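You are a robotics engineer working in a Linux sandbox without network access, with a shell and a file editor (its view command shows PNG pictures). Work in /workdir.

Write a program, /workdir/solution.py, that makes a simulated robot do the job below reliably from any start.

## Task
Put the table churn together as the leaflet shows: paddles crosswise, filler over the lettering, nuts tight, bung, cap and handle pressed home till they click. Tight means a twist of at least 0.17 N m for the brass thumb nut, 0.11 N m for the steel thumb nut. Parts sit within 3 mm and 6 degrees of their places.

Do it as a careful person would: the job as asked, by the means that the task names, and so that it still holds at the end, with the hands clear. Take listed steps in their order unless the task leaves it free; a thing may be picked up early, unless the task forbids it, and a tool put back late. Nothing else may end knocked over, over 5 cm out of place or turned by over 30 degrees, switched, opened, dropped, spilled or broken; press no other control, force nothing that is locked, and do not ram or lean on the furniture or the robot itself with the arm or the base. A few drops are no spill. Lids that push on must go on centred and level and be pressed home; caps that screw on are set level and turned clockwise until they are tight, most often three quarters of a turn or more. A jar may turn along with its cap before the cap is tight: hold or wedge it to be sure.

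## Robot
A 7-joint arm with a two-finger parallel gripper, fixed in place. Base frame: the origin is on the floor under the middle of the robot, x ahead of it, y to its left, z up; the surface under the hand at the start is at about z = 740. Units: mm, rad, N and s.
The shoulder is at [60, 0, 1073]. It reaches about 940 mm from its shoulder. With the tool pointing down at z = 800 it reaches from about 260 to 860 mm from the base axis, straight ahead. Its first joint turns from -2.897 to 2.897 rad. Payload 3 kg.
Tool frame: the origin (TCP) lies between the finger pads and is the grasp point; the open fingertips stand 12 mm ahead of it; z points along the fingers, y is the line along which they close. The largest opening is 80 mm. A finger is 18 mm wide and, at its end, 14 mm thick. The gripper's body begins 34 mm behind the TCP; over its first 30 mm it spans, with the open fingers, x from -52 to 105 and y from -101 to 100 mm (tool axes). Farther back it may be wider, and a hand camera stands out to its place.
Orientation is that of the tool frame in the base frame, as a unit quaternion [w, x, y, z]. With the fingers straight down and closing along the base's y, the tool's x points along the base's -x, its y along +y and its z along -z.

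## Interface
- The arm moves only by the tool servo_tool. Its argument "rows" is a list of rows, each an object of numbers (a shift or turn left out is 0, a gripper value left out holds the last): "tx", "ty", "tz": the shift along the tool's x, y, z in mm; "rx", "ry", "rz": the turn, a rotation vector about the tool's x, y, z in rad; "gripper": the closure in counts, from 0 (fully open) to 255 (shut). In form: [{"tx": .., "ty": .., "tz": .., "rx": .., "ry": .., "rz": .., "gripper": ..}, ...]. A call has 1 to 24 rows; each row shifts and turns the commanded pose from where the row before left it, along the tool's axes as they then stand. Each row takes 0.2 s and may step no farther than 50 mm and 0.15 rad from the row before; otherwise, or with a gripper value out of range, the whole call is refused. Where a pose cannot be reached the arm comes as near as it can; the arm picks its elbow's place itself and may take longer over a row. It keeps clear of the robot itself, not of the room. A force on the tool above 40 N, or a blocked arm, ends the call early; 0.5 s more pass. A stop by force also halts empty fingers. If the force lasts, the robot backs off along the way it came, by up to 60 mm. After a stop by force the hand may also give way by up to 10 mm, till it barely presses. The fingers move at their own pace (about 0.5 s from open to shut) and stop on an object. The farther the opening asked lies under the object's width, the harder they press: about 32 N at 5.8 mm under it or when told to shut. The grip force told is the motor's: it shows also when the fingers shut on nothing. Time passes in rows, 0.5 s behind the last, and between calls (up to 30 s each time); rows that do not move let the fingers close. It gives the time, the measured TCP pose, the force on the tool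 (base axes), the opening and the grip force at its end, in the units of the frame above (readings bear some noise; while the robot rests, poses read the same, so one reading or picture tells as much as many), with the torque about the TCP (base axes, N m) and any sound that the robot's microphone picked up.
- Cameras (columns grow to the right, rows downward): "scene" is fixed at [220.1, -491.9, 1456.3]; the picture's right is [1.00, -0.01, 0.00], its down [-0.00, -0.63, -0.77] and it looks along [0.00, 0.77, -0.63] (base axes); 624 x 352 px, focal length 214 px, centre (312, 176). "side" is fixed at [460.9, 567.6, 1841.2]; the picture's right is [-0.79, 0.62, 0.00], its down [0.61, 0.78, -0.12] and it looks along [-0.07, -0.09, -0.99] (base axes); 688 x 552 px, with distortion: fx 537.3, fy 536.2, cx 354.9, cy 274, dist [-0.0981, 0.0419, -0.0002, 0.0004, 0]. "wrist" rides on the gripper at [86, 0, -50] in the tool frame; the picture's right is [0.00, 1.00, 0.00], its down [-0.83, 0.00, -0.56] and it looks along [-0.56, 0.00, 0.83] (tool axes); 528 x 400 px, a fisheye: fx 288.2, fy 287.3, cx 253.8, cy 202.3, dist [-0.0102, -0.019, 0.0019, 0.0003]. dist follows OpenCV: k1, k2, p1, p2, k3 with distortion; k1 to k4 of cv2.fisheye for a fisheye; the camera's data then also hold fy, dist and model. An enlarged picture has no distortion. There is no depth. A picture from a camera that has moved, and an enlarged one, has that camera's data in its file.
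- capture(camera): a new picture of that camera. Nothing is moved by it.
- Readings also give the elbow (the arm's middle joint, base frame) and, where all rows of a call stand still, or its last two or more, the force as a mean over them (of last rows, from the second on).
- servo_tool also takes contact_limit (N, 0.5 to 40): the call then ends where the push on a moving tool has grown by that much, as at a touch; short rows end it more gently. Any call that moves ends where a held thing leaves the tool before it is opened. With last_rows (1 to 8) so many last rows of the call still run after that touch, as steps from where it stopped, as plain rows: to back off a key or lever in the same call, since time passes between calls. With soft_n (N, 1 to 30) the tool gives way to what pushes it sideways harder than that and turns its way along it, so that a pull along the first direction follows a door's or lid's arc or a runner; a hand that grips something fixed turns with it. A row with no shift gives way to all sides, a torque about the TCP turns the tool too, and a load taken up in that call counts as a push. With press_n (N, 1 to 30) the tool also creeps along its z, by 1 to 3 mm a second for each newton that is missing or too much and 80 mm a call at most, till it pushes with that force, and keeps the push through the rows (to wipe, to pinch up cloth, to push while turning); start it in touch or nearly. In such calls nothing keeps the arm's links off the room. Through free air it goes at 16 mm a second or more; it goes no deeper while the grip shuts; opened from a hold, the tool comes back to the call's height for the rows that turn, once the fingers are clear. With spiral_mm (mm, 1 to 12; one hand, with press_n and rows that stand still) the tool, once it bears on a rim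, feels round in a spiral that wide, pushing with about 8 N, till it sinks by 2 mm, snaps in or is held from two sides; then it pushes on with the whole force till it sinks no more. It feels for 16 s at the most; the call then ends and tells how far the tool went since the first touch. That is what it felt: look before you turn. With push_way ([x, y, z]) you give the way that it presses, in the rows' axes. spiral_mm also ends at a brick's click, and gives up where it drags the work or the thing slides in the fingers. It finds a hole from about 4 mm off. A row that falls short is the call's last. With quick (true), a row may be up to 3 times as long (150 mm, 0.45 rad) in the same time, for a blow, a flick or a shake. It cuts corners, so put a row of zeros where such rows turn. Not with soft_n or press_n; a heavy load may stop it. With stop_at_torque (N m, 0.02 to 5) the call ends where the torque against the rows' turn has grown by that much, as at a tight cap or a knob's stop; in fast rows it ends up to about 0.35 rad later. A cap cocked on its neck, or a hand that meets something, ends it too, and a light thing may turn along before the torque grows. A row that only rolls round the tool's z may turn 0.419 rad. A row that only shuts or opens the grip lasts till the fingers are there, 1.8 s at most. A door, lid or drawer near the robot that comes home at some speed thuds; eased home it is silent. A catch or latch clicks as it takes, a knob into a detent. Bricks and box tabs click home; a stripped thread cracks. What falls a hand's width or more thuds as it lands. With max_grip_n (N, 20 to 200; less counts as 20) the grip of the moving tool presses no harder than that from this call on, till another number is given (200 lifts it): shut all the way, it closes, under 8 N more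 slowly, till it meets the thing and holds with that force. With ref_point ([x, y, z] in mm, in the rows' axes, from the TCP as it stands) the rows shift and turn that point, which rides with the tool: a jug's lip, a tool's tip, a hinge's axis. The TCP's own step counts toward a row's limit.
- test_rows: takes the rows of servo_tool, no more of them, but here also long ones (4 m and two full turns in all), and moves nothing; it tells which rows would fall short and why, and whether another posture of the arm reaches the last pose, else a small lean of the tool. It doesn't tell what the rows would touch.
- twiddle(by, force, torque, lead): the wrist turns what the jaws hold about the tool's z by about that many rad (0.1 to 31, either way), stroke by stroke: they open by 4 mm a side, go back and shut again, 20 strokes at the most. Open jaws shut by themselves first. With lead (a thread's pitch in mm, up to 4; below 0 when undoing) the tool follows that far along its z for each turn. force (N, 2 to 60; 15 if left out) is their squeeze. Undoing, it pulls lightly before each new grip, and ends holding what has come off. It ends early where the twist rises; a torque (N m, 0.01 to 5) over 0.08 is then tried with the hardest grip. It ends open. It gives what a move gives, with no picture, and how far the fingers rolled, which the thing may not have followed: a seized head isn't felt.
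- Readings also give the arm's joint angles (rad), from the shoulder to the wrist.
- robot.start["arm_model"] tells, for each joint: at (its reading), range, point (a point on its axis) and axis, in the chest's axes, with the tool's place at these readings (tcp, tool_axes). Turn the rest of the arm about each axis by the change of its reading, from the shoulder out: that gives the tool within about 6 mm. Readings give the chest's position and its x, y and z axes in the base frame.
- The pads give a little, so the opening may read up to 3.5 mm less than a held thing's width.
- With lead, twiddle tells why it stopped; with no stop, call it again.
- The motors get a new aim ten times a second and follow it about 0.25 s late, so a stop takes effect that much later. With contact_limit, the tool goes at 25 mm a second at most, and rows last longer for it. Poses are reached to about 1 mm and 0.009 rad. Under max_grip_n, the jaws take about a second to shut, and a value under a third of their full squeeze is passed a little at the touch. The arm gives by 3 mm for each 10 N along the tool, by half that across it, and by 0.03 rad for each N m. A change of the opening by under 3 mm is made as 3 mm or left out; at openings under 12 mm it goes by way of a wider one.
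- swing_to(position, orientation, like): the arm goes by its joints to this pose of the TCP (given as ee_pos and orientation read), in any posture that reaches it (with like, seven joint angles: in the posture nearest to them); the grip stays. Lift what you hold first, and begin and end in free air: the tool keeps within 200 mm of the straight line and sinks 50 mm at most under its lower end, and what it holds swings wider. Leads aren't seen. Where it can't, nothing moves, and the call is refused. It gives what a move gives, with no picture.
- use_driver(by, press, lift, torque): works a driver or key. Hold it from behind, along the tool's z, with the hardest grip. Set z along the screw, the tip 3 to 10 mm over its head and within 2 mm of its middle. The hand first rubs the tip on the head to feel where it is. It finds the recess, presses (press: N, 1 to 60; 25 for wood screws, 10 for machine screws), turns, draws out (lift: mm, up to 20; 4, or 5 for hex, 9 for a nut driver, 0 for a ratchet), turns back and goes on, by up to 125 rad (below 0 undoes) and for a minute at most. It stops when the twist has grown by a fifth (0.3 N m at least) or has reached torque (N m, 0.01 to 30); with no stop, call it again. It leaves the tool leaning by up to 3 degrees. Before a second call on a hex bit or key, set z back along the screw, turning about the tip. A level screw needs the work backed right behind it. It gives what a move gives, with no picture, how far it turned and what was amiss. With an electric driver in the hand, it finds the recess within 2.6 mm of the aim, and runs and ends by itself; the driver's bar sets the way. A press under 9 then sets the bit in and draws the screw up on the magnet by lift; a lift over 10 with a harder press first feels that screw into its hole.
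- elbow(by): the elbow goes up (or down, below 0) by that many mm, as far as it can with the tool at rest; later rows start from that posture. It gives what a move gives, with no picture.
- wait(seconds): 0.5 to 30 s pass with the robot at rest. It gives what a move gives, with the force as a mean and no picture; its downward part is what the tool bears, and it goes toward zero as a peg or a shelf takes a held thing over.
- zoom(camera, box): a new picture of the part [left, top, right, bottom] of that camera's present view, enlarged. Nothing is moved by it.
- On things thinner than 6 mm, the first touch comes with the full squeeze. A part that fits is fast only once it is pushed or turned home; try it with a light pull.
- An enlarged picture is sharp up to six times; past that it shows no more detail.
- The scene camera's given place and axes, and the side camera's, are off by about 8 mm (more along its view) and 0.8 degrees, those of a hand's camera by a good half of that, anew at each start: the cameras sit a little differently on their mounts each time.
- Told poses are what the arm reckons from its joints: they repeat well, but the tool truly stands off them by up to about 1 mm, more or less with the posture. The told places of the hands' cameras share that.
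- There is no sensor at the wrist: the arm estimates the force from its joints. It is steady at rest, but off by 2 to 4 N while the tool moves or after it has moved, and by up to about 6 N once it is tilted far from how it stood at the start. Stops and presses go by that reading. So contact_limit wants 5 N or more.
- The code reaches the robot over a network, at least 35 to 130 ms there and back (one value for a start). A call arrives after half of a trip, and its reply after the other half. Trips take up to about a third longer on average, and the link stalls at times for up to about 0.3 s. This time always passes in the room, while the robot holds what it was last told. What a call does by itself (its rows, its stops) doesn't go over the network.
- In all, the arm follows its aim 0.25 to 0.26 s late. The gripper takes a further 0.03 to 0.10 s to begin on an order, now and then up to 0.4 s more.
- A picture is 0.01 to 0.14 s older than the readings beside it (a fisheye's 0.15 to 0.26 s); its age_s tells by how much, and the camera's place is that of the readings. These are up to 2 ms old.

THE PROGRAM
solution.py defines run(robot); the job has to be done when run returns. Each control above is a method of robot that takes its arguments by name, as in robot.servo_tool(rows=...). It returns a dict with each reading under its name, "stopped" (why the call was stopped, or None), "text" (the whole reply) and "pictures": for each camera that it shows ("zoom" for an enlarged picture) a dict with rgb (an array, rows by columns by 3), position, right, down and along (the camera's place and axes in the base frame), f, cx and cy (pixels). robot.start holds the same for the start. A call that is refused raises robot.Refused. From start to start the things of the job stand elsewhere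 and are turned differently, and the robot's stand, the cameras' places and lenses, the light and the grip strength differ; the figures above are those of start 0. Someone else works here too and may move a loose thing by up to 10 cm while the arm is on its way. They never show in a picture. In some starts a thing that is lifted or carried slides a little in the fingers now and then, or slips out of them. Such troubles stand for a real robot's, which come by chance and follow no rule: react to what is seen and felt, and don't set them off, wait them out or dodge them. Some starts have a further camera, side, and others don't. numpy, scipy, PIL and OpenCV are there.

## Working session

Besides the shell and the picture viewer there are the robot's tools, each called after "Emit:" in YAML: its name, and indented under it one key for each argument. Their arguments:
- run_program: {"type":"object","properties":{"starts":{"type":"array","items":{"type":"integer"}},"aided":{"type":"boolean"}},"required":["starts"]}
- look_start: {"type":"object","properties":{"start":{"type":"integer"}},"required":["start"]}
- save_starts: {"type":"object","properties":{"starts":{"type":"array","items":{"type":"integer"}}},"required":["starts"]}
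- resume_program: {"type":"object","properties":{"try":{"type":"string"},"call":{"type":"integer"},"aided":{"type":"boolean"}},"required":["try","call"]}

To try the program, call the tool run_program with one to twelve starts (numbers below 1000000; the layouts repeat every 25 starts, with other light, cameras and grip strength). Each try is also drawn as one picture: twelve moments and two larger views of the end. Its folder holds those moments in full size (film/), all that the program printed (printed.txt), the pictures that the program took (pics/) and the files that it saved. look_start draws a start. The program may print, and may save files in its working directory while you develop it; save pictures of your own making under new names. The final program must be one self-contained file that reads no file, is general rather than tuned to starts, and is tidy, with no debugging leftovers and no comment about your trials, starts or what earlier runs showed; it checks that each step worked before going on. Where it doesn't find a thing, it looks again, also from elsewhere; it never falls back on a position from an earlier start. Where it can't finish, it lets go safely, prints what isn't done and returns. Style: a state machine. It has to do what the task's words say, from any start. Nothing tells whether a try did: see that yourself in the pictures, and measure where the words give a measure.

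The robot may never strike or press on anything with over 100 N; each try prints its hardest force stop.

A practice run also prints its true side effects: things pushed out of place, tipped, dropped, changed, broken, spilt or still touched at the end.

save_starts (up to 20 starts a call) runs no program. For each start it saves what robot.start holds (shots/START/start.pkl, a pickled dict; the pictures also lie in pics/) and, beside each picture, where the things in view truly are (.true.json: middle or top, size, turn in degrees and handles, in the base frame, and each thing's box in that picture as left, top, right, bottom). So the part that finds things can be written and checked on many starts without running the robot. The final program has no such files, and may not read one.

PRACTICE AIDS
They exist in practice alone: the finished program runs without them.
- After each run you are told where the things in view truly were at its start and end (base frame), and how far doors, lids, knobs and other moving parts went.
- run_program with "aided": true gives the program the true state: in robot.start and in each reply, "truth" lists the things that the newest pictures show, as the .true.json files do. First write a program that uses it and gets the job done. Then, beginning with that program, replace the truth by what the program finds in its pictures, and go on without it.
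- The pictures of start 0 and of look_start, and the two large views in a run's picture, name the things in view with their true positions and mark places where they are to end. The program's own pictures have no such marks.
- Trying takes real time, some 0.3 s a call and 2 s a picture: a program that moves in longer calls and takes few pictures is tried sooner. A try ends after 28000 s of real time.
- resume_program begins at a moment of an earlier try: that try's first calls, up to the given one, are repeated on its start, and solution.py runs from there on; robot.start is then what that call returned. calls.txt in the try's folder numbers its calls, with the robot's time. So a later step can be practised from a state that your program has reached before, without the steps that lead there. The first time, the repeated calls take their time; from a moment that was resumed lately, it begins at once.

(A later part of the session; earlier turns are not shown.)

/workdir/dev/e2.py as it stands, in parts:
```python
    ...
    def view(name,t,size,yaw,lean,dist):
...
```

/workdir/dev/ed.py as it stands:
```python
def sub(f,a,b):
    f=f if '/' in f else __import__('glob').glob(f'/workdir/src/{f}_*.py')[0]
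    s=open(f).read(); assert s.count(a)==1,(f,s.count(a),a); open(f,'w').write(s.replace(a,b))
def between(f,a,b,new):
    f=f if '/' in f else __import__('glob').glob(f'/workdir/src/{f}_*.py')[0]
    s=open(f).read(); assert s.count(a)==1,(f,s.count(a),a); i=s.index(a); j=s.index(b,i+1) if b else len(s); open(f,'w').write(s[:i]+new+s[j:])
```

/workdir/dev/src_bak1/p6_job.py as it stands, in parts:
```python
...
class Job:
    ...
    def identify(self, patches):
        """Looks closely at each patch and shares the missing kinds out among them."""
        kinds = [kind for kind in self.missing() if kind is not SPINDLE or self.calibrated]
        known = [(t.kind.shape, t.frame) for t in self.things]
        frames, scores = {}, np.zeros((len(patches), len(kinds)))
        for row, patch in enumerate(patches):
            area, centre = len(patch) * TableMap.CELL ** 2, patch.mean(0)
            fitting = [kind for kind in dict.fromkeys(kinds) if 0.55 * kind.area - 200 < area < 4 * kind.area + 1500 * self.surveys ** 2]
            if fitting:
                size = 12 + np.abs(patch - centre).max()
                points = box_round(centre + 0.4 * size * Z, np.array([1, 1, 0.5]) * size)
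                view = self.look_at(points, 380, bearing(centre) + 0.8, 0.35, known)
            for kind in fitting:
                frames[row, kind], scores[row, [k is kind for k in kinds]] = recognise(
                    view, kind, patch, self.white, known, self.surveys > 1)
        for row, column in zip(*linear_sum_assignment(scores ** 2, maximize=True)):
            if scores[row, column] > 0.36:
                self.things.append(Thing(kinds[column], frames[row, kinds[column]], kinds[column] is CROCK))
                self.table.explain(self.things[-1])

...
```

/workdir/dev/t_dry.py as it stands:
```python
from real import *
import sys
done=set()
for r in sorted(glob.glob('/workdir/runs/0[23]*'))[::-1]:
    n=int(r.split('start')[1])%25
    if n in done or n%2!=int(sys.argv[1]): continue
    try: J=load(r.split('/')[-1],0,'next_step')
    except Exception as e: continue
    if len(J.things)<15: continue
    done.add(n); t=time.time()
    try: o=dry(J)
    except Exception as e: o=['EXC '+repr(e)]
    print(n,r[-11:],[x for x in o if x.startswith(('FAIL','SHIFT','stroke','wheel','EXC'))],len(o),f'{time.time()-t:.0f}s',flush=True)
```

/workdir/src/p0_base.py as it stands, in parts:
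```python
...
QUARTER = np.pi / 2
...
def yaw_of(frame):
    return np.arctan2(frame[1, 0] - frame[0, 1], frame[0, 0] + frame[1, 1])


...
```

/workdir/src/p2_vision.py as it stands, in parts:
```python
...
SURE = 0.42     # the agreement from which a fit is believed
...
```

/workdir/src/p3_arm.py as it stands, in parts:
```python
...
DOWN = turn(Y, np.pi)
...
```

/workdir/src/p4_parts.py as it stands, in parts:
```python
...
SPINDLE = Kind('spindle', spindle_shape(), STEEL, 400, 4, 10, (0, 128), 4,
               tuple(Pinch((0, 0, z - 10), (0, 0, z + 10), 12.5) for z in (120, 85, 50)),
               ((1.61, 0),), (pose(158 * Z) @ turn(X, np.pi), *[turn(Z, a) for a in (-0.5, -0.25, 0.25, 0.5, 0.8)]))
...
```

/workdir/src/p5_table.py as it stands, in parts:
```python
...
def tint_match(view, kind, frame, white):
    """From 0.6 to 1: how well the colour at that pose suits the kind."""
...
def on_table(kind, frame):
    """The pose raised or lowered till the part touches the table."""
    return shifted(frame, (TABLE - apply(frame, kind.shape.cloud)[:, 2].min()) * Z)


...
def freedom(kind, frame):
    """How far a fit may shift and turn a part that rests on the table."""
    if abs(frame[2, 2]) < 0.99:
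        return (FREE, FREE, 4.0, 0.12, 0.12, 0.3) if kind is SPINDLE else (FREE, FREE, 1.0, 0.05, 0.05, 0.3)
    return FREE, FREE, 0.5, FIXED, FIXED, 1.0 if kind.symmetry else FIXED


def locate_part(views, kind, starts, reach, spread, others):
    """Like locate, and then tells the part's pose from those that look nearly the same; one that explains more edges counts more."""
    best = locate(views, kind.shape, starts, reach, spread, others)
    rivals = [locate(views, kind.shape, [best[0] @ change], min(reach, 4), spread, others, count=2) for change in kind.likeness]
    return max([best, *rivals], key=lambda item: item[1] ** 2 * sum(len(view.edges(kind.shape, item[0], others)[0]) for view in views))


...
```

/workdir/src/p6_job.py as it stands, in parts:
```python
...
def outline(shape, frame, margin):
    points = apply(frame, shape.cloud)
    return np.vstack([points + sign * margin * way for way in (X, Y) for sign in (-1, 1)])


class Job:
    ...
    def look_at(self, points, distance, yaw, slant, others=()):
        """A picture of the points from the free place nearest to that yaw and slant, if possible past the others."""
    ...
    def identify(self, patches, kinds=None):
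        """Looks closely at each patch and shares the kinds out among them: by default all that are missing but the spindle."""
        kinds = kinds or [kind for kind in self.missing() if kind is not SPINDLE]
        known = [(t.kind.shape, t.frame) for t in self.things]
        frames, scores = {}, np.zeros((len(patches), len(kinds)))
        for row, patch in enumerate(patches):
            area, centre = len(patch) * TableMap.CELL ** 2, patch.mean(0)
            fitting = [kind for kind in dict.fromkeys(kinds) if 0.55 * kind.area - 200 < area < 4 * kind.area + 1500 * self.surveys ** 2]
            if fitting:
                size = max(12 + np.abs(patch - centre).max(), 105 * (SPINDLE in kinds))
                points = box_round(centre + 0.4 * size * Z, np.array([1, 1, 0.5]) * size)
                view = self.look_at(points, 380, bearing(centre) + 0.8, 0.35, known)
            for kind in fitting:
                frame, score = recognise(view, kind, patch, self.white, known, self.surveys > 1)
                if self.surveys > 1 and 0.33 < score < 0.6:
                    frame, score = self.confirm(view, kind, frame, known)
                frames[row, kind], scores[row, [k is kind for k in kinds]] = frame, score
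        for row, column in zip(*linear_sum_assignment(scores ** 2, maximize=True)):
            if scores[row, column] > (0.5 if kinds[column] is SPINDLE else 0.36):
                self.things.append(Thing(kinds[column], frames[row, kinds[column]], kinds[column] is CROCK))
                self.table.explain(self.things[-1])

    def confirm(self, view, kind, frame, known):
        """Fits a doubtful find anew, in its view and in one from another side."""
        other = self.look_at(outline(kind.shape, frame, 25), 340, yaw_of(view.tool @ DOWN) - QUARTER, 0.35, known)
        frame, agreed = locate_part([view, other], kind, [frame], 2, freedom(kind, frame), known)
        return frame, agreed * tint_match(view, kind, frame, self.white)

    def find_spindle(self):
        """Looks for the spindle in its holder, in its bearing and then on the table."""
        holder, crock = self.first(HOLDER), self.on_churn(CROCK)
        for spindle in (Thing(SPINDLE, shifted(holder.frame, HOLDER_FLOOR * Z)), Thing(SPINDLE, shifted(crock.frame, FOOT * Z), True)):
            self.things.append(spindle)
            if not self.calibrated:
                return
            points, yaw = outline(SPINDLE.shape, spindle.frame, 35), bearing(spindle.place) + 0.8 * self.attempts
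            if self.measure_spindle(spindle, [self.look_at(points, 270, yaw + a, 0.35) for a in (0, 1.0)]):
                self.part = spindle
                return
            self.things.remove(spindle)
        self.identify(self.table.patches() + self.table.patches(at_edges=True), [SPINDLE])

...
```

```bash
cd /workdir/dev; python3 - <<'E'
from ed import *
between('p6','    def confirm(self','    def find_spindle','''    def confirm(self, view, kind, frame, known):
        """Fits a doubtful find anew in a closer view from another side; unless that bears it out well, it counts for nothing."""
        closer = self.look_at(outline(kind.shape, frame, 25), 340, yaw_of(view.tool @ DOWN) - QUARTER, 0.35, known)
        frame, agreed = locate_part([closer], kind, [frame, on_table(kind, frame)], 5, freedom(kind, frame), known)
        return frame, (agreed > SURE + 0.05) * agreed * tint_match(closer, kind, frame, self.white)

''')
sub('p6',"0.33 < score < 0.6","0.3 < score < 0.6")
sub('p6',"if scores[row, column] > (0.5 if kinds[column] is SPINDLE else 0.36):","if scores[row, column] > 0.36:")
E
python3 build.py; python3 lint.py; cat lint.py; cat build.py; (python3 t_dry.py 0 > o1.txt 2>&1 &) ; python3 t_dry.py 1 > o2.txt 2>&1; sleep 20; cat o1.txt o2.txt | cut -c1-200
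```

```text
2149 lines
longest line 143
# crude lint: undefined global names and unused definitions in solution.py
import ast,builtins,re,sys,symtable
src=open('/workdir/solution.py').read(); top=symtable.symtable(src,'s','exec'); G={s.get_name() for s in top.get_symbols() if s.is_assigned() or s.is_imported() or s.is_namespace()}
def walk(t):
    for s in t.get_symbols():
        if s.is_global() and s.is_referenced() and s.get_name() not in G and not hasattr(builtins,s.get_name()): print('undefined',s.get_name(),'in',t.get_name())
    for c in t.get_children(): walk(c)
walk(top); tree=ast.parse(src)
for n in G|{n.name for n in ast.walk(tree) if isinstance(n,ast.FunctionDef)}:
    if len(re.findall(r'\b'+n+r'\b',src,re.I))<2: print('unused',n)
for c in [n for n in tree.body if isinstance(n,ast.ClassDef) and n.name in('Job','Arm')]:
    have={n.name for n in c.body if isinstance(n,ast.FunctionDef)}|{n.attr for n in ast.walk(c) if isinstance(n,ast.Attribute) and isinstance(n.ctx,ast.Store)}
    for n in ast.walk(c):
        if isinstance(n,ast.Attribute) and isinstance(n.value,ast.Name) and n.value.id=='self' and n.attr not in have: print('no attr',c.name,n.attr)
print('longest line',max(map(len,src.splitlines())))
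# build.py [extra files] [resume=RUN:STEP:STATE[:k]] [stop=STEP:STATE]
import glob,sys,pickle,base64
src=''.join(open(f).read() for f in sorted(glob.glob('/workdir/src/p[0-9]_*.py'))).rstrip()+'\n'
for extra in sys.argv[1:]:
    if extra.startswith('resume='):
        run,step,state,*k=extra[7:].split(':'); run=glob.glob(f'/workdir/runs/{run}*')[0]
        m=[m for m in pickle.load(open(run+'/log.pkl','rb'))['marks'] if (m['step'],m['state'])==(int(step),state)][int(k[0]) if k else 0]
        src+=f"\nRESUME=({m['n']},{state!r},{base64.b64encode(m['blob'])!r})\n"; print('resume',run.split('/')[-1],'call',m['n'])
    elif extra.startswith('stop='):
        step,state=extra[5:].split(':'); src+=f"\nSTOP=({step},{state!r})\n"
    else: src+='\n\n'+open('/workdir/dev/'+extra).read()
open('/workdir/solution.py','w').write(src); compile(src,'solution.py','exec'); print(len(src.splitlines()),'lines')
12 039_start62 [] 3 4s
10 038_start60 ['SHIFT steel nut 20 2s'] 4 5s
8 038_start58 ['SHIFT spindle 47 0s'] 5 4s
6 038_start56 [] 1 2s
4 037_start54 [] 2 4s
13 039_start63 [] 5 10s
11 039_start61 [] 2 3s
5 039_start55 ['SHIFT first brass nut 20 3s'] 6 8s
3 039_start53 [] 2 3s
1 039_start51 ['wheel r=706 w20 -9>-9 t0.0'] 5 5s
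17 038_start67 [] 5 5s
9 038_start59 [] 3 4s
7 038_start57 [] 3 3s
21 036_start46 [] 2 3s
19 036_start44 [] 1 2s
15 035_start40 [] 3 3s
23 030_start23 [] 1 2s
```

```bash
cd /workdir/dev; sleep 45; cat o1.txt | cut -c1-120; cat t_dry.py; cp ../solution.py clean_v1.py
```

```text
12 039_start62 [] 3 4s
10 038_start60 ['SHIFT steel nut 20 2s'] 4 5s
8 038_start58 ['SHIFT spindle 47 0s'] 5 4s
6 038_start56 [] 1 2s
4 037_start54 [] 2 4s
2 037_start52 ['SHIFT cap 35 49s'] 6 54s
0 037_start50 [] 3 3s
22 036_start47 [] 4 3s
18 036_start43 [] 4 4s
16 036_start41 [] 3 5s
14 035_start64 [] 2 3s
20 035_start45 ['SHIFT wheel 35 20s', 'wheel r=695 w20 5>5 t0.0'] 4 23s
24 032_start24 [] 2 3s
from real import *
import sys
done=set()
for r in sorted(glob.glob('/workdir/runs/0[23]*'))[::-1]:
    n=int(r.split('start')[1])%25
    if n in done or n%2!=int(sys.argv[1]): continue
    try: J=load(r.split('/')[-1],0,'next_step')
    except Exception as e: continue
    if len(J.things)<15: continue
    done.add(n); t=time.time()
    try: o=dry(J)
    except Exception as e: o=['EXC '+repr(e)]
    print(n,r[-11:],[x for x in o if x.startswith(('FAIL','SHIFT','stroke','wheel','EXC'))],len(o),f'{time.time()-t:.0f}s',flush=True)
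```

Emit:
run_program:
  starts: [100,101,102,103,104,105]

```text
start 100: the program ran to its end; ended at 2100 s after 904 calls; force stops 0; side effects: none; picture: runs/040_start100/film.png
truly, at the start (base frame, mm): churn crock middle [515.0, 509.0, 804.0], turned 175.0 degrees; churn spindle middle [382.0, 635.0, 821.0], turned -47.0 degrees; churn paddle middle [331.0, 786.0, 752.0], turned -46.0 degrees; churn paddle middle [176.0, 628.0, 752.0], turned 133.0 degrees; paddle collar middle [449.0, 331.0, 747.0], turned 157.0 degrees; churn lid middle [674.0, 219.0, 767.0], turned 151.0 degrees; churn pinion middle [321.0, 610.0, 750.0], turned 135.0 degrees; crank wheel middle [511.0, 284.0, 760.0], turned -122.0 degrees; brass thumb nut middle [329.0, 537.0, 747.0], turned -165.0 degrees; brass thumb nut middle [420.0, 373.0, 747.0], turned 63.0 degrees; spindle cap middle [256.0, 510.0, 748.0], turned -86.0 degrees; steel thumb nut middle [652.0, 55.0, 746.0], turned -98.0 degrees; crank handle middle [771.0, 378.0, 750.0], turned 174.0 degrees; filler bung middle [253.0, 424.0, 752.0], turned -74.0 degrees
truly, at the end (base frame, mm): churn crock middle [518.0, 507.0, 804.0], turned 175.0 degrees; churn spindle middle [517.0, 507.0, 824.0], turned -95.0 degrees; churn paddle middle [517.0, 507.0, 820.0], turned -97.0 degrees; churn paddle middle [518.0, 507.0, 782.0], turned -5.0 degrees; paddle collar middle [517.0, 507.0, 801.0], turned 166.0 degrees; churn lid middle [518.0, 507.0, 867.0], turned 175.0 degrees; churn pinion middle [517.0, 507.0, 872.0], turned -95.0 degrees; crank wheel middle [513.0, 462.0, 882.0], turned 120.0 degrees; brass thumb nut middle [595.0, 500.0, 859.0], turned -167.0 degrees; brass thumb nut middle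 [440.0, 514.0, 859.0], turned -19.0 degrees; spindle cap middle [517.0, 507.0, 897.0], turned -107.0 degrees; steel thumb nut middle [514.0, 462.0, 889.0], turned -17.0 degrees; crank handle middle [500.0, 485.0, 907.0], turned -51.0 degrees; filler bung middle [522.0, 544.0, 852.0], turned -79.0 degrees; table churn leaflet middle [715.0, 647.0, 873.0], turned -45.0 degrees; spindle holder middle [390.0, 639.0, 749.0], turned -56.0 degrees
second brass nut: the part has slipped out of the fingers
second brass nut: the part has slipped out of the fingers
pinion: the part has slipped out of the fingers
The churn is put together.

start 101: the program ran to its end; ended at 1668 s after 712 calls; force stops 0; side effects: none; picture: runs/040_start101/film.png
truly, at the start (base frame, mm): churn crock middle [502.0, 382.0, 804.0], turned -32.0 degrees; churn spindle middle [498.0, 596.0, 821.0], turned -32.0 degrees; churn paddle middle [292.0, 584.0, 752.0], turned 34.0 degrees; churn paddle middle [351.0, 318.0, 752.0], turned 100.0 degrees; paddle collar middle [191.0, 568.0, 747.0], turned 79.0 degrees; churn lid middle [872.0, 171.0, 767.0], turned -152.0 degrees; churn pinion middle [436.0, 621.0, 750.0], turned 62.0 degrees; crank wheel middle [687.0, 321.0, 760.0], turned 88.0 degrees; brass thumb nut middle [460.0, 265.0, 747.0], turned -47.0 degrees; brass thumb nut middle [609.0, 446.0, 747.0], turned 170.0 degrees; spindle cap middle [357.0, 525.0, 748.0], turned 166.0 degrees; steel thumb nut middle [553.0, 144.0, 746.0], turned -19.0 degrees; crank handle middle [602.0, 118.0, 750.0], turned 130.0 degrees; filler bung middle [657.0, 466.0, 752.0], turned 141.0 degrees
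truly, at the end (base frame, mm): churn crock middle [500.0, 382.0, 804.0], turned -28.0 degrees; churn spindle middle [500.0, 382.0, 824.0], turned -27.0 degrees; churn paddle middle [500.0, 382.0, 820.0], turned 63.0 degrees; churn paddle middle [500.0, 382.0, 782.0], turned 153.0 degrees; paddle collar middle [500.0, 382.0, 801.0], turned 39.0 degrees; churn lid middle [501.0, 382.0, 867.0], turned -28.0 degrees; churn pinion middle [500.0, 381.0, 872.0], turned 63.0 degrees; crank wheel middle [522.0, 422.0, 882.0], turned -94.0 degrees; brass thumb nut middle [569.0, 345.0, 859.0], turned 43.0 degrees; brass thumb nut middle [432.0, 419.0, 859.0], turned -78.0 degrees; spindle cap middle [500.0, 382.0, 897.0], turned 140.0 degrees; steel thumb nut middle [522.0, 423.0, 889.0], turned 15.0 degrees; crank handle middle [521.0, 395.0, 907.0], turned -97.0 degrees; filler bung middle [483.0, 350.0, 852.0], turned 143.0 degrees; spindle holder middle [501.0, 598.0, 749.0], turned -47.0 degrees; table churn leaflet middle [755.0, 581.0, 873.0], turned -42.0 degrees
The churn is put together.

start 102: the program ran to its end; ended at 1827 s after 769 calls; force stops 0; side effects: none; picture: runs/040_start102/film.png
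truly, at the start (base frame, mm): churn crock middle [542.0, 436.0, 804.0], turned 44.0 degrees; churn spindle middle [472.0, 614.0, 821.0], turned -51.0 degrees; churn paddle middle [218.0, 624.0, 752.0], turned -112.0 degrees; churn paddle middle [385.0, 745.0, 752.0], turned 111.0 degrees; paddle collar middle [405.0, 305.0, 747.0], turned 98.0 degrees; churn lid middle [852.0, 279.0, 767.0], turned -76.0 degrees; churn pinion middle [402.0, 646.0, 750.0], turned -21.0 degrees; crank wheel middle [672.0, 193.0, 760.0], turned 172.0 degrees; brass thumb nut middle [353.0, 535.0, 747.0], turned -157.0 degrees; brass thumb nut middle [369.0, 458.0, 747.0], turned -82.0 degrees; spindle cap middle [616.0, 532.0, 748.0], turned -99.0 degrees; steel thumb nut middle [530.0, 212.0, 746.0], turned 0.0 degrees; crank handle middle [636.0, 322.0, 750.0], turned -19.0 degrees; filler bung middle [285.0, 506.0, 752.0], turned -68.0 degrees
truly, at the end (base frame, mm): churn crock middle [506.0, 406.0, 804.0], turned 41.0 degrees; churn spindle middle [506.0, 406.0, 824.0], turned -139.0 degrees; churn paddle middle [506.0, 406.0, 782.0], turned -139.0 degrees; churn paddle middle [505.0, 406.0, 820.0], turned 130.0 degrees; paddle collar middle [506.0, 405.0, 801.0], turned 95.0 degrees; churn lid middle [506.0, 406.0, 867.0], turned 41.0 degrees; churn pinion middle [506.0, 406.0, 872.0], turned -49.0 degrees; crank wheel middle [476.0, 441.0, 882.0], turned -22.0 degrees; brass thumb nut middle [447.0, 355.0, 859.0], turned 105.0 degrees; brass thumb nut middle [564.0, 458.0, 859.0], turned -87.0 degrees; spindle cap middle [506.0, 406.0, 897.0], turned -64.0 degrees; steel thumb nut middle [476.0, 441.0, 889.0], turned 83.0 degrees; crank handle middle [501.0, 430.0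, 907.0], turned -54.0 degrees; filler bung middle [530.0, 378.0, 852.0], turned -27.0 degrees; spindle holder middle [476.0, 615.0, 749.0], turned -66.0 degrees; table churn leaflet middle [706.0, 643.0, 873.0], turned -49.0 degrees
wheel: the part is not where it was seen
The churn is put together.

start 103: the program ran to its end; ended at 1605 s after 672 calls; force stops 0; side effects: none; picture: runs/040_start103/film.png
truly, at the start (base frame, mm): churn crock middle [479.0, 275.0, 804.0], turned 3.0 degrees; churn spindle middle [402.0, 563.0, 821.0], turned -24.0 degrees; churn paddle middle [182.0, 595.0, 752.0], turned 123.0 degrees; churn paddle middle [387.0, 731.0, 752.0], turned 148.0 degrees; paddle collar middle [618.0, 387.0, 747.0], turned -94.0 degrees; churn lid middle [742.0, 234.0, 767.0], turned 37.0 degrees; churn pinion middle [366.0, 475.0, 750.0], turned -68.0 degrees; crank wheel middle [684.0, 18.0, 760.0], turned -72.0 degrees; brass thumb nut middle [659.0, 435.0, 747.0], turned -21.0 degrees; brass thumb nut middle [214.0, 329.0, 747.0], turned -101.0 degrees; spindle cap middle [481.0, 491.0, 748.0], turned -129.0 degrees; steel thumb nut middle [613.0, 153.0, 746.0], turned -75.0 degrees; crank handle middle [593.0, 65.0, 750.0], turned 64.0 degrees; filler bung middle [410.0, 437.0, 752.0], turned -57.0 degrees
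truly, at the end (base frame, mm): churn crock middle [478.0, 274.0, 804.0], turned 1.0 degrees; churn spindle middle [477.0, 274.0, 824.0], turned 1.0 degrees; churn paddle middle [478.0, 274.0, 782.0], turned 0.0 degrees; churn paddle middle [478.0, 274.0, 820.0], turned 91.0 degrees; paddle collar middle [477.0, 275.0, 801.0], turned -92.0 degrees; churn lid middle [477.0, 275.0, 867.0], turned 1.0 degrees; churn pinion middle [478.0, 274.0, 872.0], turned -89.0 degrees; crank wheel middle [477.0, 320.0, 882.0], turned -63.0 degrees; brass thumb nut middle [400.0, 273.0, 859.0], turned -128.0 degrees; brass thumb nut middle [556.0, 275.0, 859.0], turned 171.0 degrees; spindle cap middle [477.0, 274.0, 897.0], turned -143.0 degrees; steel thumb nut middle [477.0, 321.0, 889.0], turned -22.0 degrees; crank handle middle [489.0, 296.0, 907.0], turned 74.0 degrees; filler bung middle [478.0, 238.0, 852.0], turned -42.0 degrees; spindle holder middle [405.0, 566.0, 749.0], turned -39.0 degrees; table churn leaflet middle [700.0, 588.0, 873.0], turned -43.0 degrees
The churn is put together.

start 104: the program ran to its end; ended at 1699 s after 713 calls; force stops 0; side effects: none; picture: runs/040_start104/film.png
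truly, at the start (base frame, mm): churn crock middle [382.0, 421.0, 804.0], turned -41.0 degrees; churn spindle middle [313.0, 600.0, 821.0], turned -54.0 degrees; churn paddle middle [250.0, 739.0, 752.0], turned 95.0 degrees; churn paddle middle [159.0, 479.0, 752.0], turned -57.0 degrees; paddle collar middle [281.0, 506.0, 747.0], turned -150.0 degrees; churn lid middle [688.0, 249.0, 767.0], turned -109.0 degrees; churn pinion middle [582.0, 413.0, 750.0], turned 66.0 degrees; crank wheel middle [537.0, 124.0, 760.0], turned -27.0 degrees; brass thumb nut middle [97.0, 598.0, 747.0], turned 13.0 degrees; brass thumb nut middle [537.0, 281.0, 747.0], turned 112.0 degrees; spindle cap middle [337.0, 699.0, 748.0], turned -172.0 degrees; steel thumb nut middle [368.0, 196.0, 746.0], turned -158.0 degrees; crank handle middle [614.0, 80.0, 750.0], turned 91.0 degrees; filler bung middle [252.0, 394.0, 752.0], turned 139.0 degrees; spindle holder middle [317.0, 602.0, 749.0], turned -69.0 degrees
truly, at the end (base frame, mm): churn crock middle [381.0, 421.0, 804.0], turned -42.0 degrees; churn spindle middle [381.0, 421.0, 824.0], turned -133.0 degrees; churn paddle middle [381.0, 421.0, 820.0], turned 47.0 degrees; churn paddle middle [381.0, 421.0, 782.0], turned -44.0 degrees; paddle collar middle [381.0, 420.0, 801.0], turned -162.0 degrees; churn lid middle [381.0, 421.0, 867.0], turned -42.0 degrees; churn pinion middle [381.0, 421.0, 872.0], turned 47.0 degrees; crank wheel middle [412.0, 454.0, 882.0], turned -107.0 degrees; brass thumb nut middle [323.0, 473.0, 859.0], turned -6.0 degrees; brass thumb nut middle [439.0, 369.0, 859.0], turned -171.0 degrees; spindle cap middle [381.0, 421.0, 897.0], turned 174.0 degrees; steel thumb nut middle [412.0,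 455.0, 889.0], turned -135.0 degrees; crank handle middle [404.0, 428.0, 907.0], turned 60.0 degrees; filler bung middle [357.0, 393.0, 852.0], turned 172.0 degrees; spindle holder middle [317.0, 602.0, 749.0], turned -69.0 degrees; table churn leaflet middle [623.0, 671.0, 873.0], turned -41.0 degrees
wheel: the part has slipped out of the fingers
The churn is put together.

start 105: the program ran to its end; ended at 1767 s after 748 calls; force stops 0; side effects: none; picture: runs/040_start105/film.png
truly, at the start (base frame, mm): churn crock middle [630.0, 351.0, 804.0], turned -57.0 degrees; churn spindle middle [388.0, 484.0, 821.0], turned -30.0 degrees; churn paddle middle [511.0, 545.0, 752.0], turned 76.0 degrees; churn paddle middle [482.0, 247.0, 752.0], turned 170.0 degrees; paddle collar middle [392.0, 370.0, 747.0], turned 111.0 degrees; churn lid middle [893.0, 106.0, 767.0], turned 106.0 degrees; churn pinion middle [245.0, 510.0, 750.0], turned 69.0 degrees; crank wheel middle [594.0, 148.0, 760.0], turned -43.0 degrees; brass thumb nut middle [706.0, 461.0, 747.0], turned 160.0 degrees; brass thumb nut middle [870.0, -83.0, 747.0], turned 147.0 degrees; spindle cap middle [510.0, 410.0, 748.0], turned -121.0 degrees; steel thumb nut middle [794.0, 7.0, 746.0], turned 85.0 degrees; crank handle middle [700.0, -14.0, 750.0], turned 152.0 degrees; filler bung middle [321.0, 464.0, 752.0], turned 175.0 degrees; spindle holder middle [391.0, 487.0, 749.0], turned -45.0 degrees
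truly, at the end (base frame, mm): churn crock middle [600.0, 337.0, 804.0], turned -61.0 degrees; churn spindle middle [600.0, 336.0, 824.0], turned -62.0 degrees; churn paddle middle [600.0, 336.0, 820.0], turned 28.0 degrees; churn paddle middle [600.0, 336.0, 782.0], turned -63.0 degrees; paddle collar middle [600.0, 336.0, 801.0], turned 80.0 degrees; churn lid middle [601.0, 336.0, 867.0], turned -61.0 degrees; churn pinion middle [600.0, 336.0, 872.0], turned 28.0 degrees; crank wheel middle [641.0, 358.0, 882.0], turned -127.0 degrees; brass thumb nut middle [638.0, 268.0, 859.0], turned -81.0 degrees; brass thumb nut middle [563.0, 405.0, 859.0], turned -114.0 degrees; spindle cap middle [600.0, 336.0, 897.0], turned -1.0 degrees; steel thumb nut middle [641.0, 358.0, 889.0], turned 117.0 degrees; crank handle middle [624.0, 337.0, 907.0], turned -69.0 degrees; filler bung middle [568.0, 319.0, 852.0], turned 144.0 degrees; table churn leaflet middle [844.0, 536.0, 873.0], turned -40.0 degrees; spindle holder middle [391.0, 486.0, 749.0], turned -45.0 degrees
The churn is put together.
```

```bash
cd /workdir; cmp solution.py dev/clean_v1.py && echo same; ls runs/040_start100 runs/040_start100/film; cat runs/040_start100/printed.txt
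```

```text
same
runs/040_start100:
calls.txt
film
film.png
pics
printed.txt
solution.py

runs/040_start100/film:
00_0s.png
01_57s.png
02_115s.png
03_195s.png
04_314s.png
05_494s.png
06_757s.png
07_933s.png
08_1161s.png
09_1427s.png
10_1760s.png
11_2100s.png
second brass nut: the part has slipped out of the fingers
second brass nut: the part has slipped out of the fingers
pinion: the part has slipped out of the fingers
The churn is put together.
```

View /workdir/runs/040_start100/film.png

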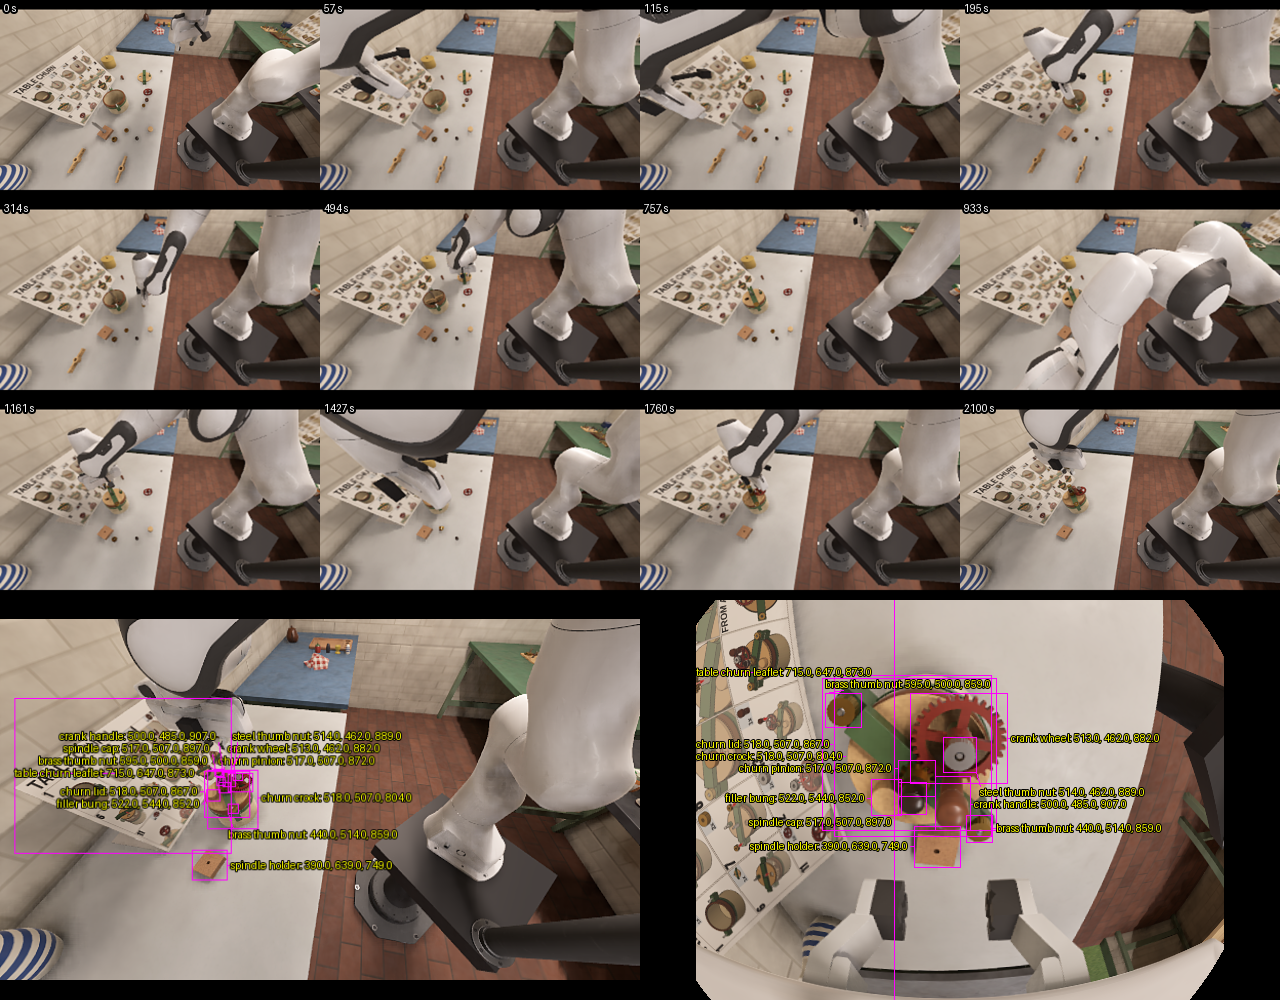

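```bash
cd /workdir; head -5 runs/040_start100/calls.txt | cut -c1-300; for s in 100 101 102 103 104 105; do f=runs/040_start$s/calls.txt; echo "$s: twiddles $(grep -c twiddle $f), torque stops $(grep -ci 'torque asked' $f), clicks $(grep -ciE 'click|snap' $f), cracks $(grep -ci crack $f), thuds $(grep -ci thud $f)"; done; grep twiddle runs/040_start101/calls.txt | tail -5 | cut -c1-300; cat summ.py | head -30
```

```text
1 1.0 s servo_tool
2 2.5 s servo_tool
3 4.8 s swing_to
4 9.2 s servo_tool
5 10.0 s elbow
100: twiddles 17, torque stops 0, clicks 0, cracks 0, thuds 0
101: twiddles 15, torque stops 0, clicks 0, cracks 0, thuds 0
102: twiddles 15, torque stops 0, clicks 0, cracks 0, thuds 0
103: twiddles 15, torque stops 0, clicks 0, cracks 0, thuds 0
104: twiddles 15, torque stops 0, clicks 0, cracks 0, thuds 0
105: twiddles 16, torque stops 0, clicks 0, cracks 0, thuds 0
634 1493.0 s twiddle
636 1503.8 s twiddle
638 1514.6 s twiddle
640 1529.1 s twiddle
642 1541.3 s twiddle
import pickle, json, glob, numpy as np
for s in range(25):
    st=pickle.load(open(f'shots/{s}/start.pkl','rb'))
    th={}
    for f in glob.glob(f'shots/{s}/pics/*.true.json'):
        for t in json.load(open(f))['things']:
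            th[(t['name'],tuple(t['centre']))]=t
    print('=====',s,st['ee_pos'],st['orientation'],{c:(p['rgb'].shape[:2],round(p['f']),np.round(p['position']).tolist()) for c,p in st['pictures'].items()})
    for k,t in sorted(th.items()):
        c=t['centre']
        print('  %-18s'%t['name'],c,t['size'],t['yaw'],t['tilt'],t['foot_top_z'],'r=%d'%np.hypot(c[0]-60,c[1]), {a:b for a,b in t.items() if a not in ('name','centre','size','yaw','tilt','foot_top_z','box')} or '')
```

Emit:
run_program:
  starts: [106,107,108,109,110,111]

```text
start 106: the program ran to its end; ended at 1729 s after 690 calls; force stops 0; side effects: none; picture: runs/041_start106/film.png
truly, at the start (base frame, mm): churn crock middle [425.0, 477.0, 804.0], turned 24.0 degrees; churn spindle middle [315.0, 613.0, 821.0], turned -40.0 degrees; churn paddle middle [69.0, 646.0, 752.0], turned -160.0 degrees; churn paddle middle [199.0, 459.0, 752.0], turned -112.0 degrees; paddle collar middle [291.0, 391.0, 747.0], turned 159.0 degrees; churn lid middle [751.0, 291.0, 767.0], turned 70.0 degrees; churn pinion middle [88.0, 536.0, 750.0], turned -87.0 degrees; crank wheel middle [545.0, 332.0, 760.0], turned -19.0 degrees; brass thumb nut middle [247.0, 654.0, 747.0], turned 97.0 degrees; brass thumb nut middle [280.0, 537.0, 747.0], turned -99.0 degrees; spindle cap middle [193.0, 557.0, 748.0], turned -138.0 degrees; steel thumb nut middle [436.0, 273.0, 746.0], turned -123.0 degrees; crank handle middle [537.0, 110.0, 750.0], turned 174.0 degrees; filler bung middle [373.0, 283.0, 752.0], turned -165.0 degrees
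truly, at the end (base frame, mm): churn crock middle [397.0, 486.0, 804.0], turned 3.0 degrees; churn spindle middle [396.0, 486.0, 824.0], turned -87.0 degrees; churn paddle middle [396.0, 487.0, 820.0], turned 94.0 degrees; churn paddle middle [396.0, 486.0, 782.0], turned -177.0 degrees; paddle collar middle [396.0, 486.0, 801.0], turned 147.0 degrees; churn lid middle [396.0, 486.0, 867.0], turned 3.0 degrees; churn pinion middle [396.0, 486.0, 872.0], turned -87.0 degrees; crank wheel middle [394.0, 531.0, 882.0], turned -54.0 degrees; brass thumb nut middle [319.0, 482.0, 859.0], turned -52.0 degrees; brass thumb nut middle [474.0, 491.0, 859.0], turned -94.0 degrees; spindle cap middle [396.0, 486.0, 897.0], turned -165.0 degrees; steel thumb nut middle [393.0, 532.0, 889.0], turned -74.0 degrees; crank handle middle [410.0, 510.0, 907.0], turned -68.0 degrees; filler bung middle [398.0, 449.0, 852.0], turned -132.0 degrees; spindle holder middle [319.0, 615.0, 749.0], turned -55.0 degrees; table churn leaflet middle [613.0, 672.0, 873.0], turned -40.0 degrees
second brass nut: the nut is not between the fingers
The churn is put together.

start 107: the program ran to its end; ended at 1709 s after 678 calls; force stops 0; side effects: none; picture: runs/041_start107/film.png
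truly, at the start (base frame, mm): churn crock middle [515.0, 460.0, 804.0], turned 116.0 degrees; churn spindle middle [364.0, 613.0, 821.0], turned -28.0 degrees; churn paddle middle [252.0, 554.0, 752.0], turned 20.0 degrees; churn paddle middle [24.0, 610.0, 752.0], turned 22.0 degrees; paddle collar middle [363.0, 289.0, 747.0], turned -135.0 degrees; churn lid middle [648.0, 232.0, 767.0], turned -130.0 degrees; churn pinion middle [306.0, 413.0, 750.0], turned -156.0 degrees; crank wheel middle [733.0, 31.0, 760.0], turned 32.0 degrees; brass thumb nut middle [331.0, 363.0, 747.0], turned -62.0 degrees; brass thumb nut middle [392.0, 224.0, 747.0], turned 151.0 degrees; spindle cap middle [360.0, 747.0, 748.0], turned 147.0 degrees; steel thumb nut middle [676.0, 409.0, 746.0], turned 53.0 degrees; crank handle middle [432.0, 191.0, 750.0], turned 46.0 degrees; filler bung middle [403.0, 390.0, 752.0], turned -167.0 degrees; spindle holder middle [367.0, 617.0, 749.0], turned -43.0 degrees
truly, at the end (base frame, mm): churn crock middle [516.0, 455.0, 804.0], turned 113.0 degrees; churn spindle middle [516.0, 454.0, 824.0], turned -67.0 degrees; churn paddle middle [516.0, 454.0, 782.0], turned 113.0 degrees; churn paddle middle [516.0, 454.0, 820.0], turned -155.0 degrees; paddle collar middle [515.0, 454.0, 801.0], turned -124.0 degrees; churn lid middle [515.0, 454.0, 867.0], turned 113.0 degrees; churn pinion middle [516.0, 454.0, 872.0], turned 113.0 degrees; crank wheel middle [473.0, 436.0, 882.0], turned 57.0 degrees; brass thumb nut middle [546.0, 383.0, 859.0], turned -74.0 degrees; brass thumb nut middle [486.0, 527.0, 859.0], turned -156.0 degrees; spindle cap middle [516.0, 454.0, 897.0], turned -175.0 degrees; steel thumb nut middle [473.0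, 436.0, 889.0], turned 72.0 degrees; crank handle middle [488.0, 459.0, 907.0], turned -47.0 degrees; filler bung middle [550.0, 468.0, 852.0], turned -174.0 degrees; table churn leaflet middle [662.0, 636.0, 873.0], turned -41.0 degrees; spindle holder middle [367.0, 616.0, 749.0], turned -43.0 degrees
The churn is put together.

start 108: the program ran to its end; ended at 1729 s after 707 calls; force stops 0; side effects: none; picture: runs/041_start108/film.png
truly, at the start (base frame, mm): churn crock middle [551.0, 570.0, 804.0], turned 57.0 degrees; churn spindle middle [442.0, 691.0, 821.0], turned -9.0 degrees; churn paddle middle [381.0, 623.0, 752.0], turned -47.0 degrees; churn paddle middle [364.0, 790.0, 752.0], turned -117.0 degrees; paddle collar middle [643.0, 376.0, 747.0], turned -68.0 degrees; churn lid middle [792.0, 327.0, 767.0], turned 118.0 degrees; churn pinion middle [304.0, 622.0, 750.0], turned 70.0 degrees; crank wheel middle [819.0, 87.0, 760.0], turned -23.0 degrees; brass thumb nut middle [533.0, 344.0, 747.0], turned 162.0 degrees; brass thumb nut middle [408.0, 483.0, 747.0], turned 75.0 degrees; spindle cap middle [206.0, 637.0, 748.0], turned -146.0 degrees; steel thumb nut middle [643.0, 312.0, 746.0], turned 170.0 degrees; crank handle middle [659.0, 202.0, 750.0], turned -170.0 degrees; filler bung middle [466.0, 358.0, 752.0], turned -130.0 degrees
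truly, at the end (base frame, mm): churn crock middle [516.0, 533.0, 804.0], turned 53.0 degrees; churn spindle middle [516.0, 533.0, 824.0], turned -36.0 degrees; churn paddle middle [516.0, 533.0, 782.0], turned 53.0 degrees; churn paddle middle [515.0, 533.0, 820.0], turned -36.0 degrees; paddle collar middle [516.0, 533.0, 801.0], turned -63.0 degrees; churn lid middle [515.0, 533.0, 867.0], turned 52.0 degrees; churn pinion middle [515.0, 533.0, 872.0], turned 144.0 degrees; crank wheel middle [479.0, 561.0, 882.0], turned -2.0 degrees; brass thumb nut middle [563.0, 595.0, 859.0], turned 155.0 degrees; brass thumb nut middle [469.0, 471.0, 859.0], turned 65.0 degrees; spindle cap middle [516.0, 533.0, 897.0], turned 177.0 degrees; steel thumb nut middle [479.0, 561.0, 889.0], turned 139.0 degrees; crank handle middle [506.0, 560.0, 907.0], turned 118.0 degrees; filler bung middle [545.0, 511.0, 852.0], turned -48.0 degrees; spindle holder middle [443.0, 695.0, 749.0], turned -24.0 degrees; table churn leaflet middle [806.0, 657.0, 873.0], turned -50.0 degrees
The churn is put together.

start 109: the program ran to its end; ended at 1788 s after 755 calls; force stops 0; side effects: none; picture: runs/041_start109/film.png
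truly, at the start (base frame, mm): churn crock middle [543.0, 291.0, 804.0], turned -144.0 degrees; churn spindle middle [549.0, 556.0, 821.0], turned -7.0 degrees; churn paddle middle [191.0, 542.0, 752.0], turned -138.0 degrees; churn paddle middle [309.0, 491.0, 752.0], turned 98.0 degrees; paddle collar middle [621.0, 513.0, 747.0], turned 58.0 degrees; churn lid middle [848.0, 296.0, 767.0], turned 71.0 degrees; churn pinion middle [439.0, 667.0, 750.0], turned -77.0 degrees; crank wheel middle [711.0, 158.0, 760.0], turned -109.0 degrees; brass thumb nut middle [369.0, 547.0, 747.0], turned -2.0 degrees; brass thumb nut middle [703.0, 372.0, 747.0], turned 155.0 degrees; spindle cap middle [405.0, 569.0, 748.0], turned -47.0 degrees; steel thumb nut middle [450.0, 196.0, 746.0], turned -47.0 degrees; crank handle middle [724.0, 14.0, 750.0], turned 114.0 degrees; filler bung middle [672.0, 49.0, 752.0], turned 84.0 degrees
truly, at the end (base frame, mm): churn crock middle [553.0, 282.0, 804.0], turned -164.0 degrees; churn spindle middle [552.0, 282.0, 824.0], turned -74.0 degrees; churn paddle middle [552.0, 282.0, 820.0], turned -74.0 degrees; churn paddle middle [553.0, 282.0, 782.0], turned 16.0 degrees; paddle collar middle [552.0, 282.0, 801.0], turned 30.0 degrees; churn lid middle [553.0, 282.0, 867.0], turned -164.0 degrees; churn pinion middle [553.0, 282.0, 872.0], turned -74.0 degrees; crank wheel middle [565.0, 238.0, 882.0], turned 140.0 degrees; brass thumb nut middle [478.0, 260.0, 859.0], turned -76.0 degrees; brass thumb nut middle [627.0, 304.0, 859.0], turned 58.0 degrees; spindle cap middle [552.0, 282.0, 897.0], turned -76.0 degrees; steel thumb nut middle [566.0, 238.0, 889.0], turned 21.0 degrees; crank handle middle [545.0, 255.0, 907.0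], turned -36.0 degrees; filler bung middle [543.0, 317.0, 852.0], turned 160.0 degrees; spindle holder middle [550.0, 559.0, 749.0], turned -22.0 degrees
first paddle: the part is not where it was seen
second brass nut: the nut is not between the fingers
The churn is put together.

start 110: the program ran to its end; ended at 1823 s after 770 calls; force stops 0; side effects: none; picture: runs/041_start110/film.png
truly, at the start (base frame, mm): churn crock middle [569.0, 362.0, 804.0], turned -77.0 degrees; churn spindle middle [529.0, 568.0, 821.0], turned -24.0 degrees; churn paddle middle [327.0, 613.0, 752.0], turned 53.0 degrees; churn paddle middle [274.0, 466.0, 752.0], turned 36.0 degrees; paddle collar middle [452.0, 239.0, 747.0], turned -170.0 degrees; churn lid middle [723.0, 194.0, 767.0], turned 146.0 degrees; churn pinion middle [333.0, 538.0, 750.0], turned 49.0 degrees; crank wheel middle [762.0, 6.0, 760.0], turned 16.0 degrees; brass thumb nut middle [496.0, 215.0, 747.0], turned 160.0 degrees; brass thumb nut middle [843.0, 280.0, 747.0], turned -14.0 degrees; spindle cap middle [375.0, 427.0, 748.0], turned -152.0 degrees; steel thumb nut middle [708.0, 471.0, 746.0], turned -143.0 degrees; crank handle middle [615.0, 72.0, 750.0], turned 153.0 degrees; filler bung middle [388.0, 292.0, 752.0], turned 62.0 degrees
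truly, at the end (base frame, mm): churn crock middle [538.0, 344.0, 804.0], turned -83.0 degrees; churn spindle middle [538.0, 344.0, 824.0], turned 34.0 degrees; churn paddle middle [539.0, 344.0, 820.0], turned 35.0 degrees; churn paddle middle [537.0, 343.0, 782.0], turned 124.0 degrees; paddle collar middle [538.0, 343.0, 801.0], turned -146.0 degrees; churn lid middle [538.0, 344.0, 867.0], turned -82.0 degrees; churn pinion middle [539.0, 344.0, 872.0], turned 30.0 degrees; crank wheel middle [583.0, 350.0, 882.0], turned -147.0 degrees; brass thumb nut middle [548.0, 266.0, 859.0], turned -146.0 degrees; brass thumb nut middle [528.0, 421.0, 859.0], turned 9.0 degrees; spindle cap middle [539.0, 344.0, 897.0], turned -144.0 degrees; steel thumb nut middle [584.0, 350.0, 889.0], turned -159.0 degrees; crank handle middle [560.0, 335.0, 907.0], turned -134.0 degrees; filler bung middle [501.0, 339.0, 852.0], turned 9.0 degrees; spindle holder middle [532.0, 571.0, 749.0], turned -39.0 degrees; table churn leaflet middle [796.0, 597.0, 873.0], turned -42.0 degrees
first paddle: the part is not where it was seen
The churn is put together.

start 111: the program ran to its end; ended at 1771 s after 719 calls; force stops 0; side effects: none; picture: runs/041_start111/film.png
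truly, at the start (base frame, mm): churn crock middle [538.0, 426.0, 804.0], turned -96.0 degrees; churn spindle middle [412.0, 549.0, 821.0], turned -45.0 degrees; churn paddle middle [370.0, 669.0, 752.0], turned -125.0 degrees; churn paddle middle [197.0, 632.0, 752.0], turned 82.0 degrees; paddle collar middle [291.0, 706.0, 747.0], turned 151.0 degrees; churn lid middle [743.0, 307.0, 767.0], turned -90.0 degrees; churn pinion middle [487.0, 659.0, 750.0], turned -110.0 degrees; crank wheel middle [385.0, 328.0, 760.0], turned 20.0 degrees; brass thumb nut middle [288.0, 361.0, 747.0], turned -25.0 degrees; brass thumb nut middle [641.0, 132.0, 747.0], turned -152.0 degrees; spindle cap middle [307.0, 592.0, 748.0], turned 109.0 degrees; steel thumb nut middle [746.0, 80.0, 746.0], turned -147.0 degrees; crank handle middle [487.0, 236.0, 750.0], turned -138.0 degrees; filler bung middle [331.0, 475.0, 752.0], turned 79.0 degrees
truly, at the end (base frame, mm): churn crock middle [537.0, 426.0, 804.0], turned -102.0 degrees; churn spindle middle [536.0, 426.0, 824.0], turned -98.0 degrees; churn paddle middle [537.0, 426.0, 820.0], turned 174.0 degrees; churn paddle middle [536.0, 426.0, 782.0], turned 84.0 degrees; paddle collar middle [536.0, 426.0, 801.0], turned 115.0 degrees; churn lid middle [536.0, 426.0, 867.0], turned -102.0 degrees; churn pinion middle [536.0, 427.0, 872.0], turned 172.0 degrees; crank wheel middle [581.0, 417.0, 882.0], turned -166.0 degrees; brass thumb nut middle [521.0, 350.0, 859.0], turned -24.0 degrees; brass thumb nut middle [553.0, 503.0, 859.0], turned -150.0 degrees; spindle cap middle [536.0, 426.0, 897.0], turned 86.0 degrees; steel thumb nut middle [581.0, 417.0, 889.0], turned -138.0 degrees; crank handle middle [554.0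, 411.0, 907.0], turned 16.0 degrees; filler bung middle [500.0, 434.0, 852.0], turned -22.0 degrees; spindle holder middle [416.0, 551.0, 749.0], turned -60.0 degrees; table churn leaflet middle [678.0, 695.0, 873.0], turned -46.0 degrees
lid: the part has slipped out of the fingers
The churn is put together.
```

```bash
cd /workdir/dev; python3 build.py dbg.py stop=7:find
```

```text
2285 lines
```

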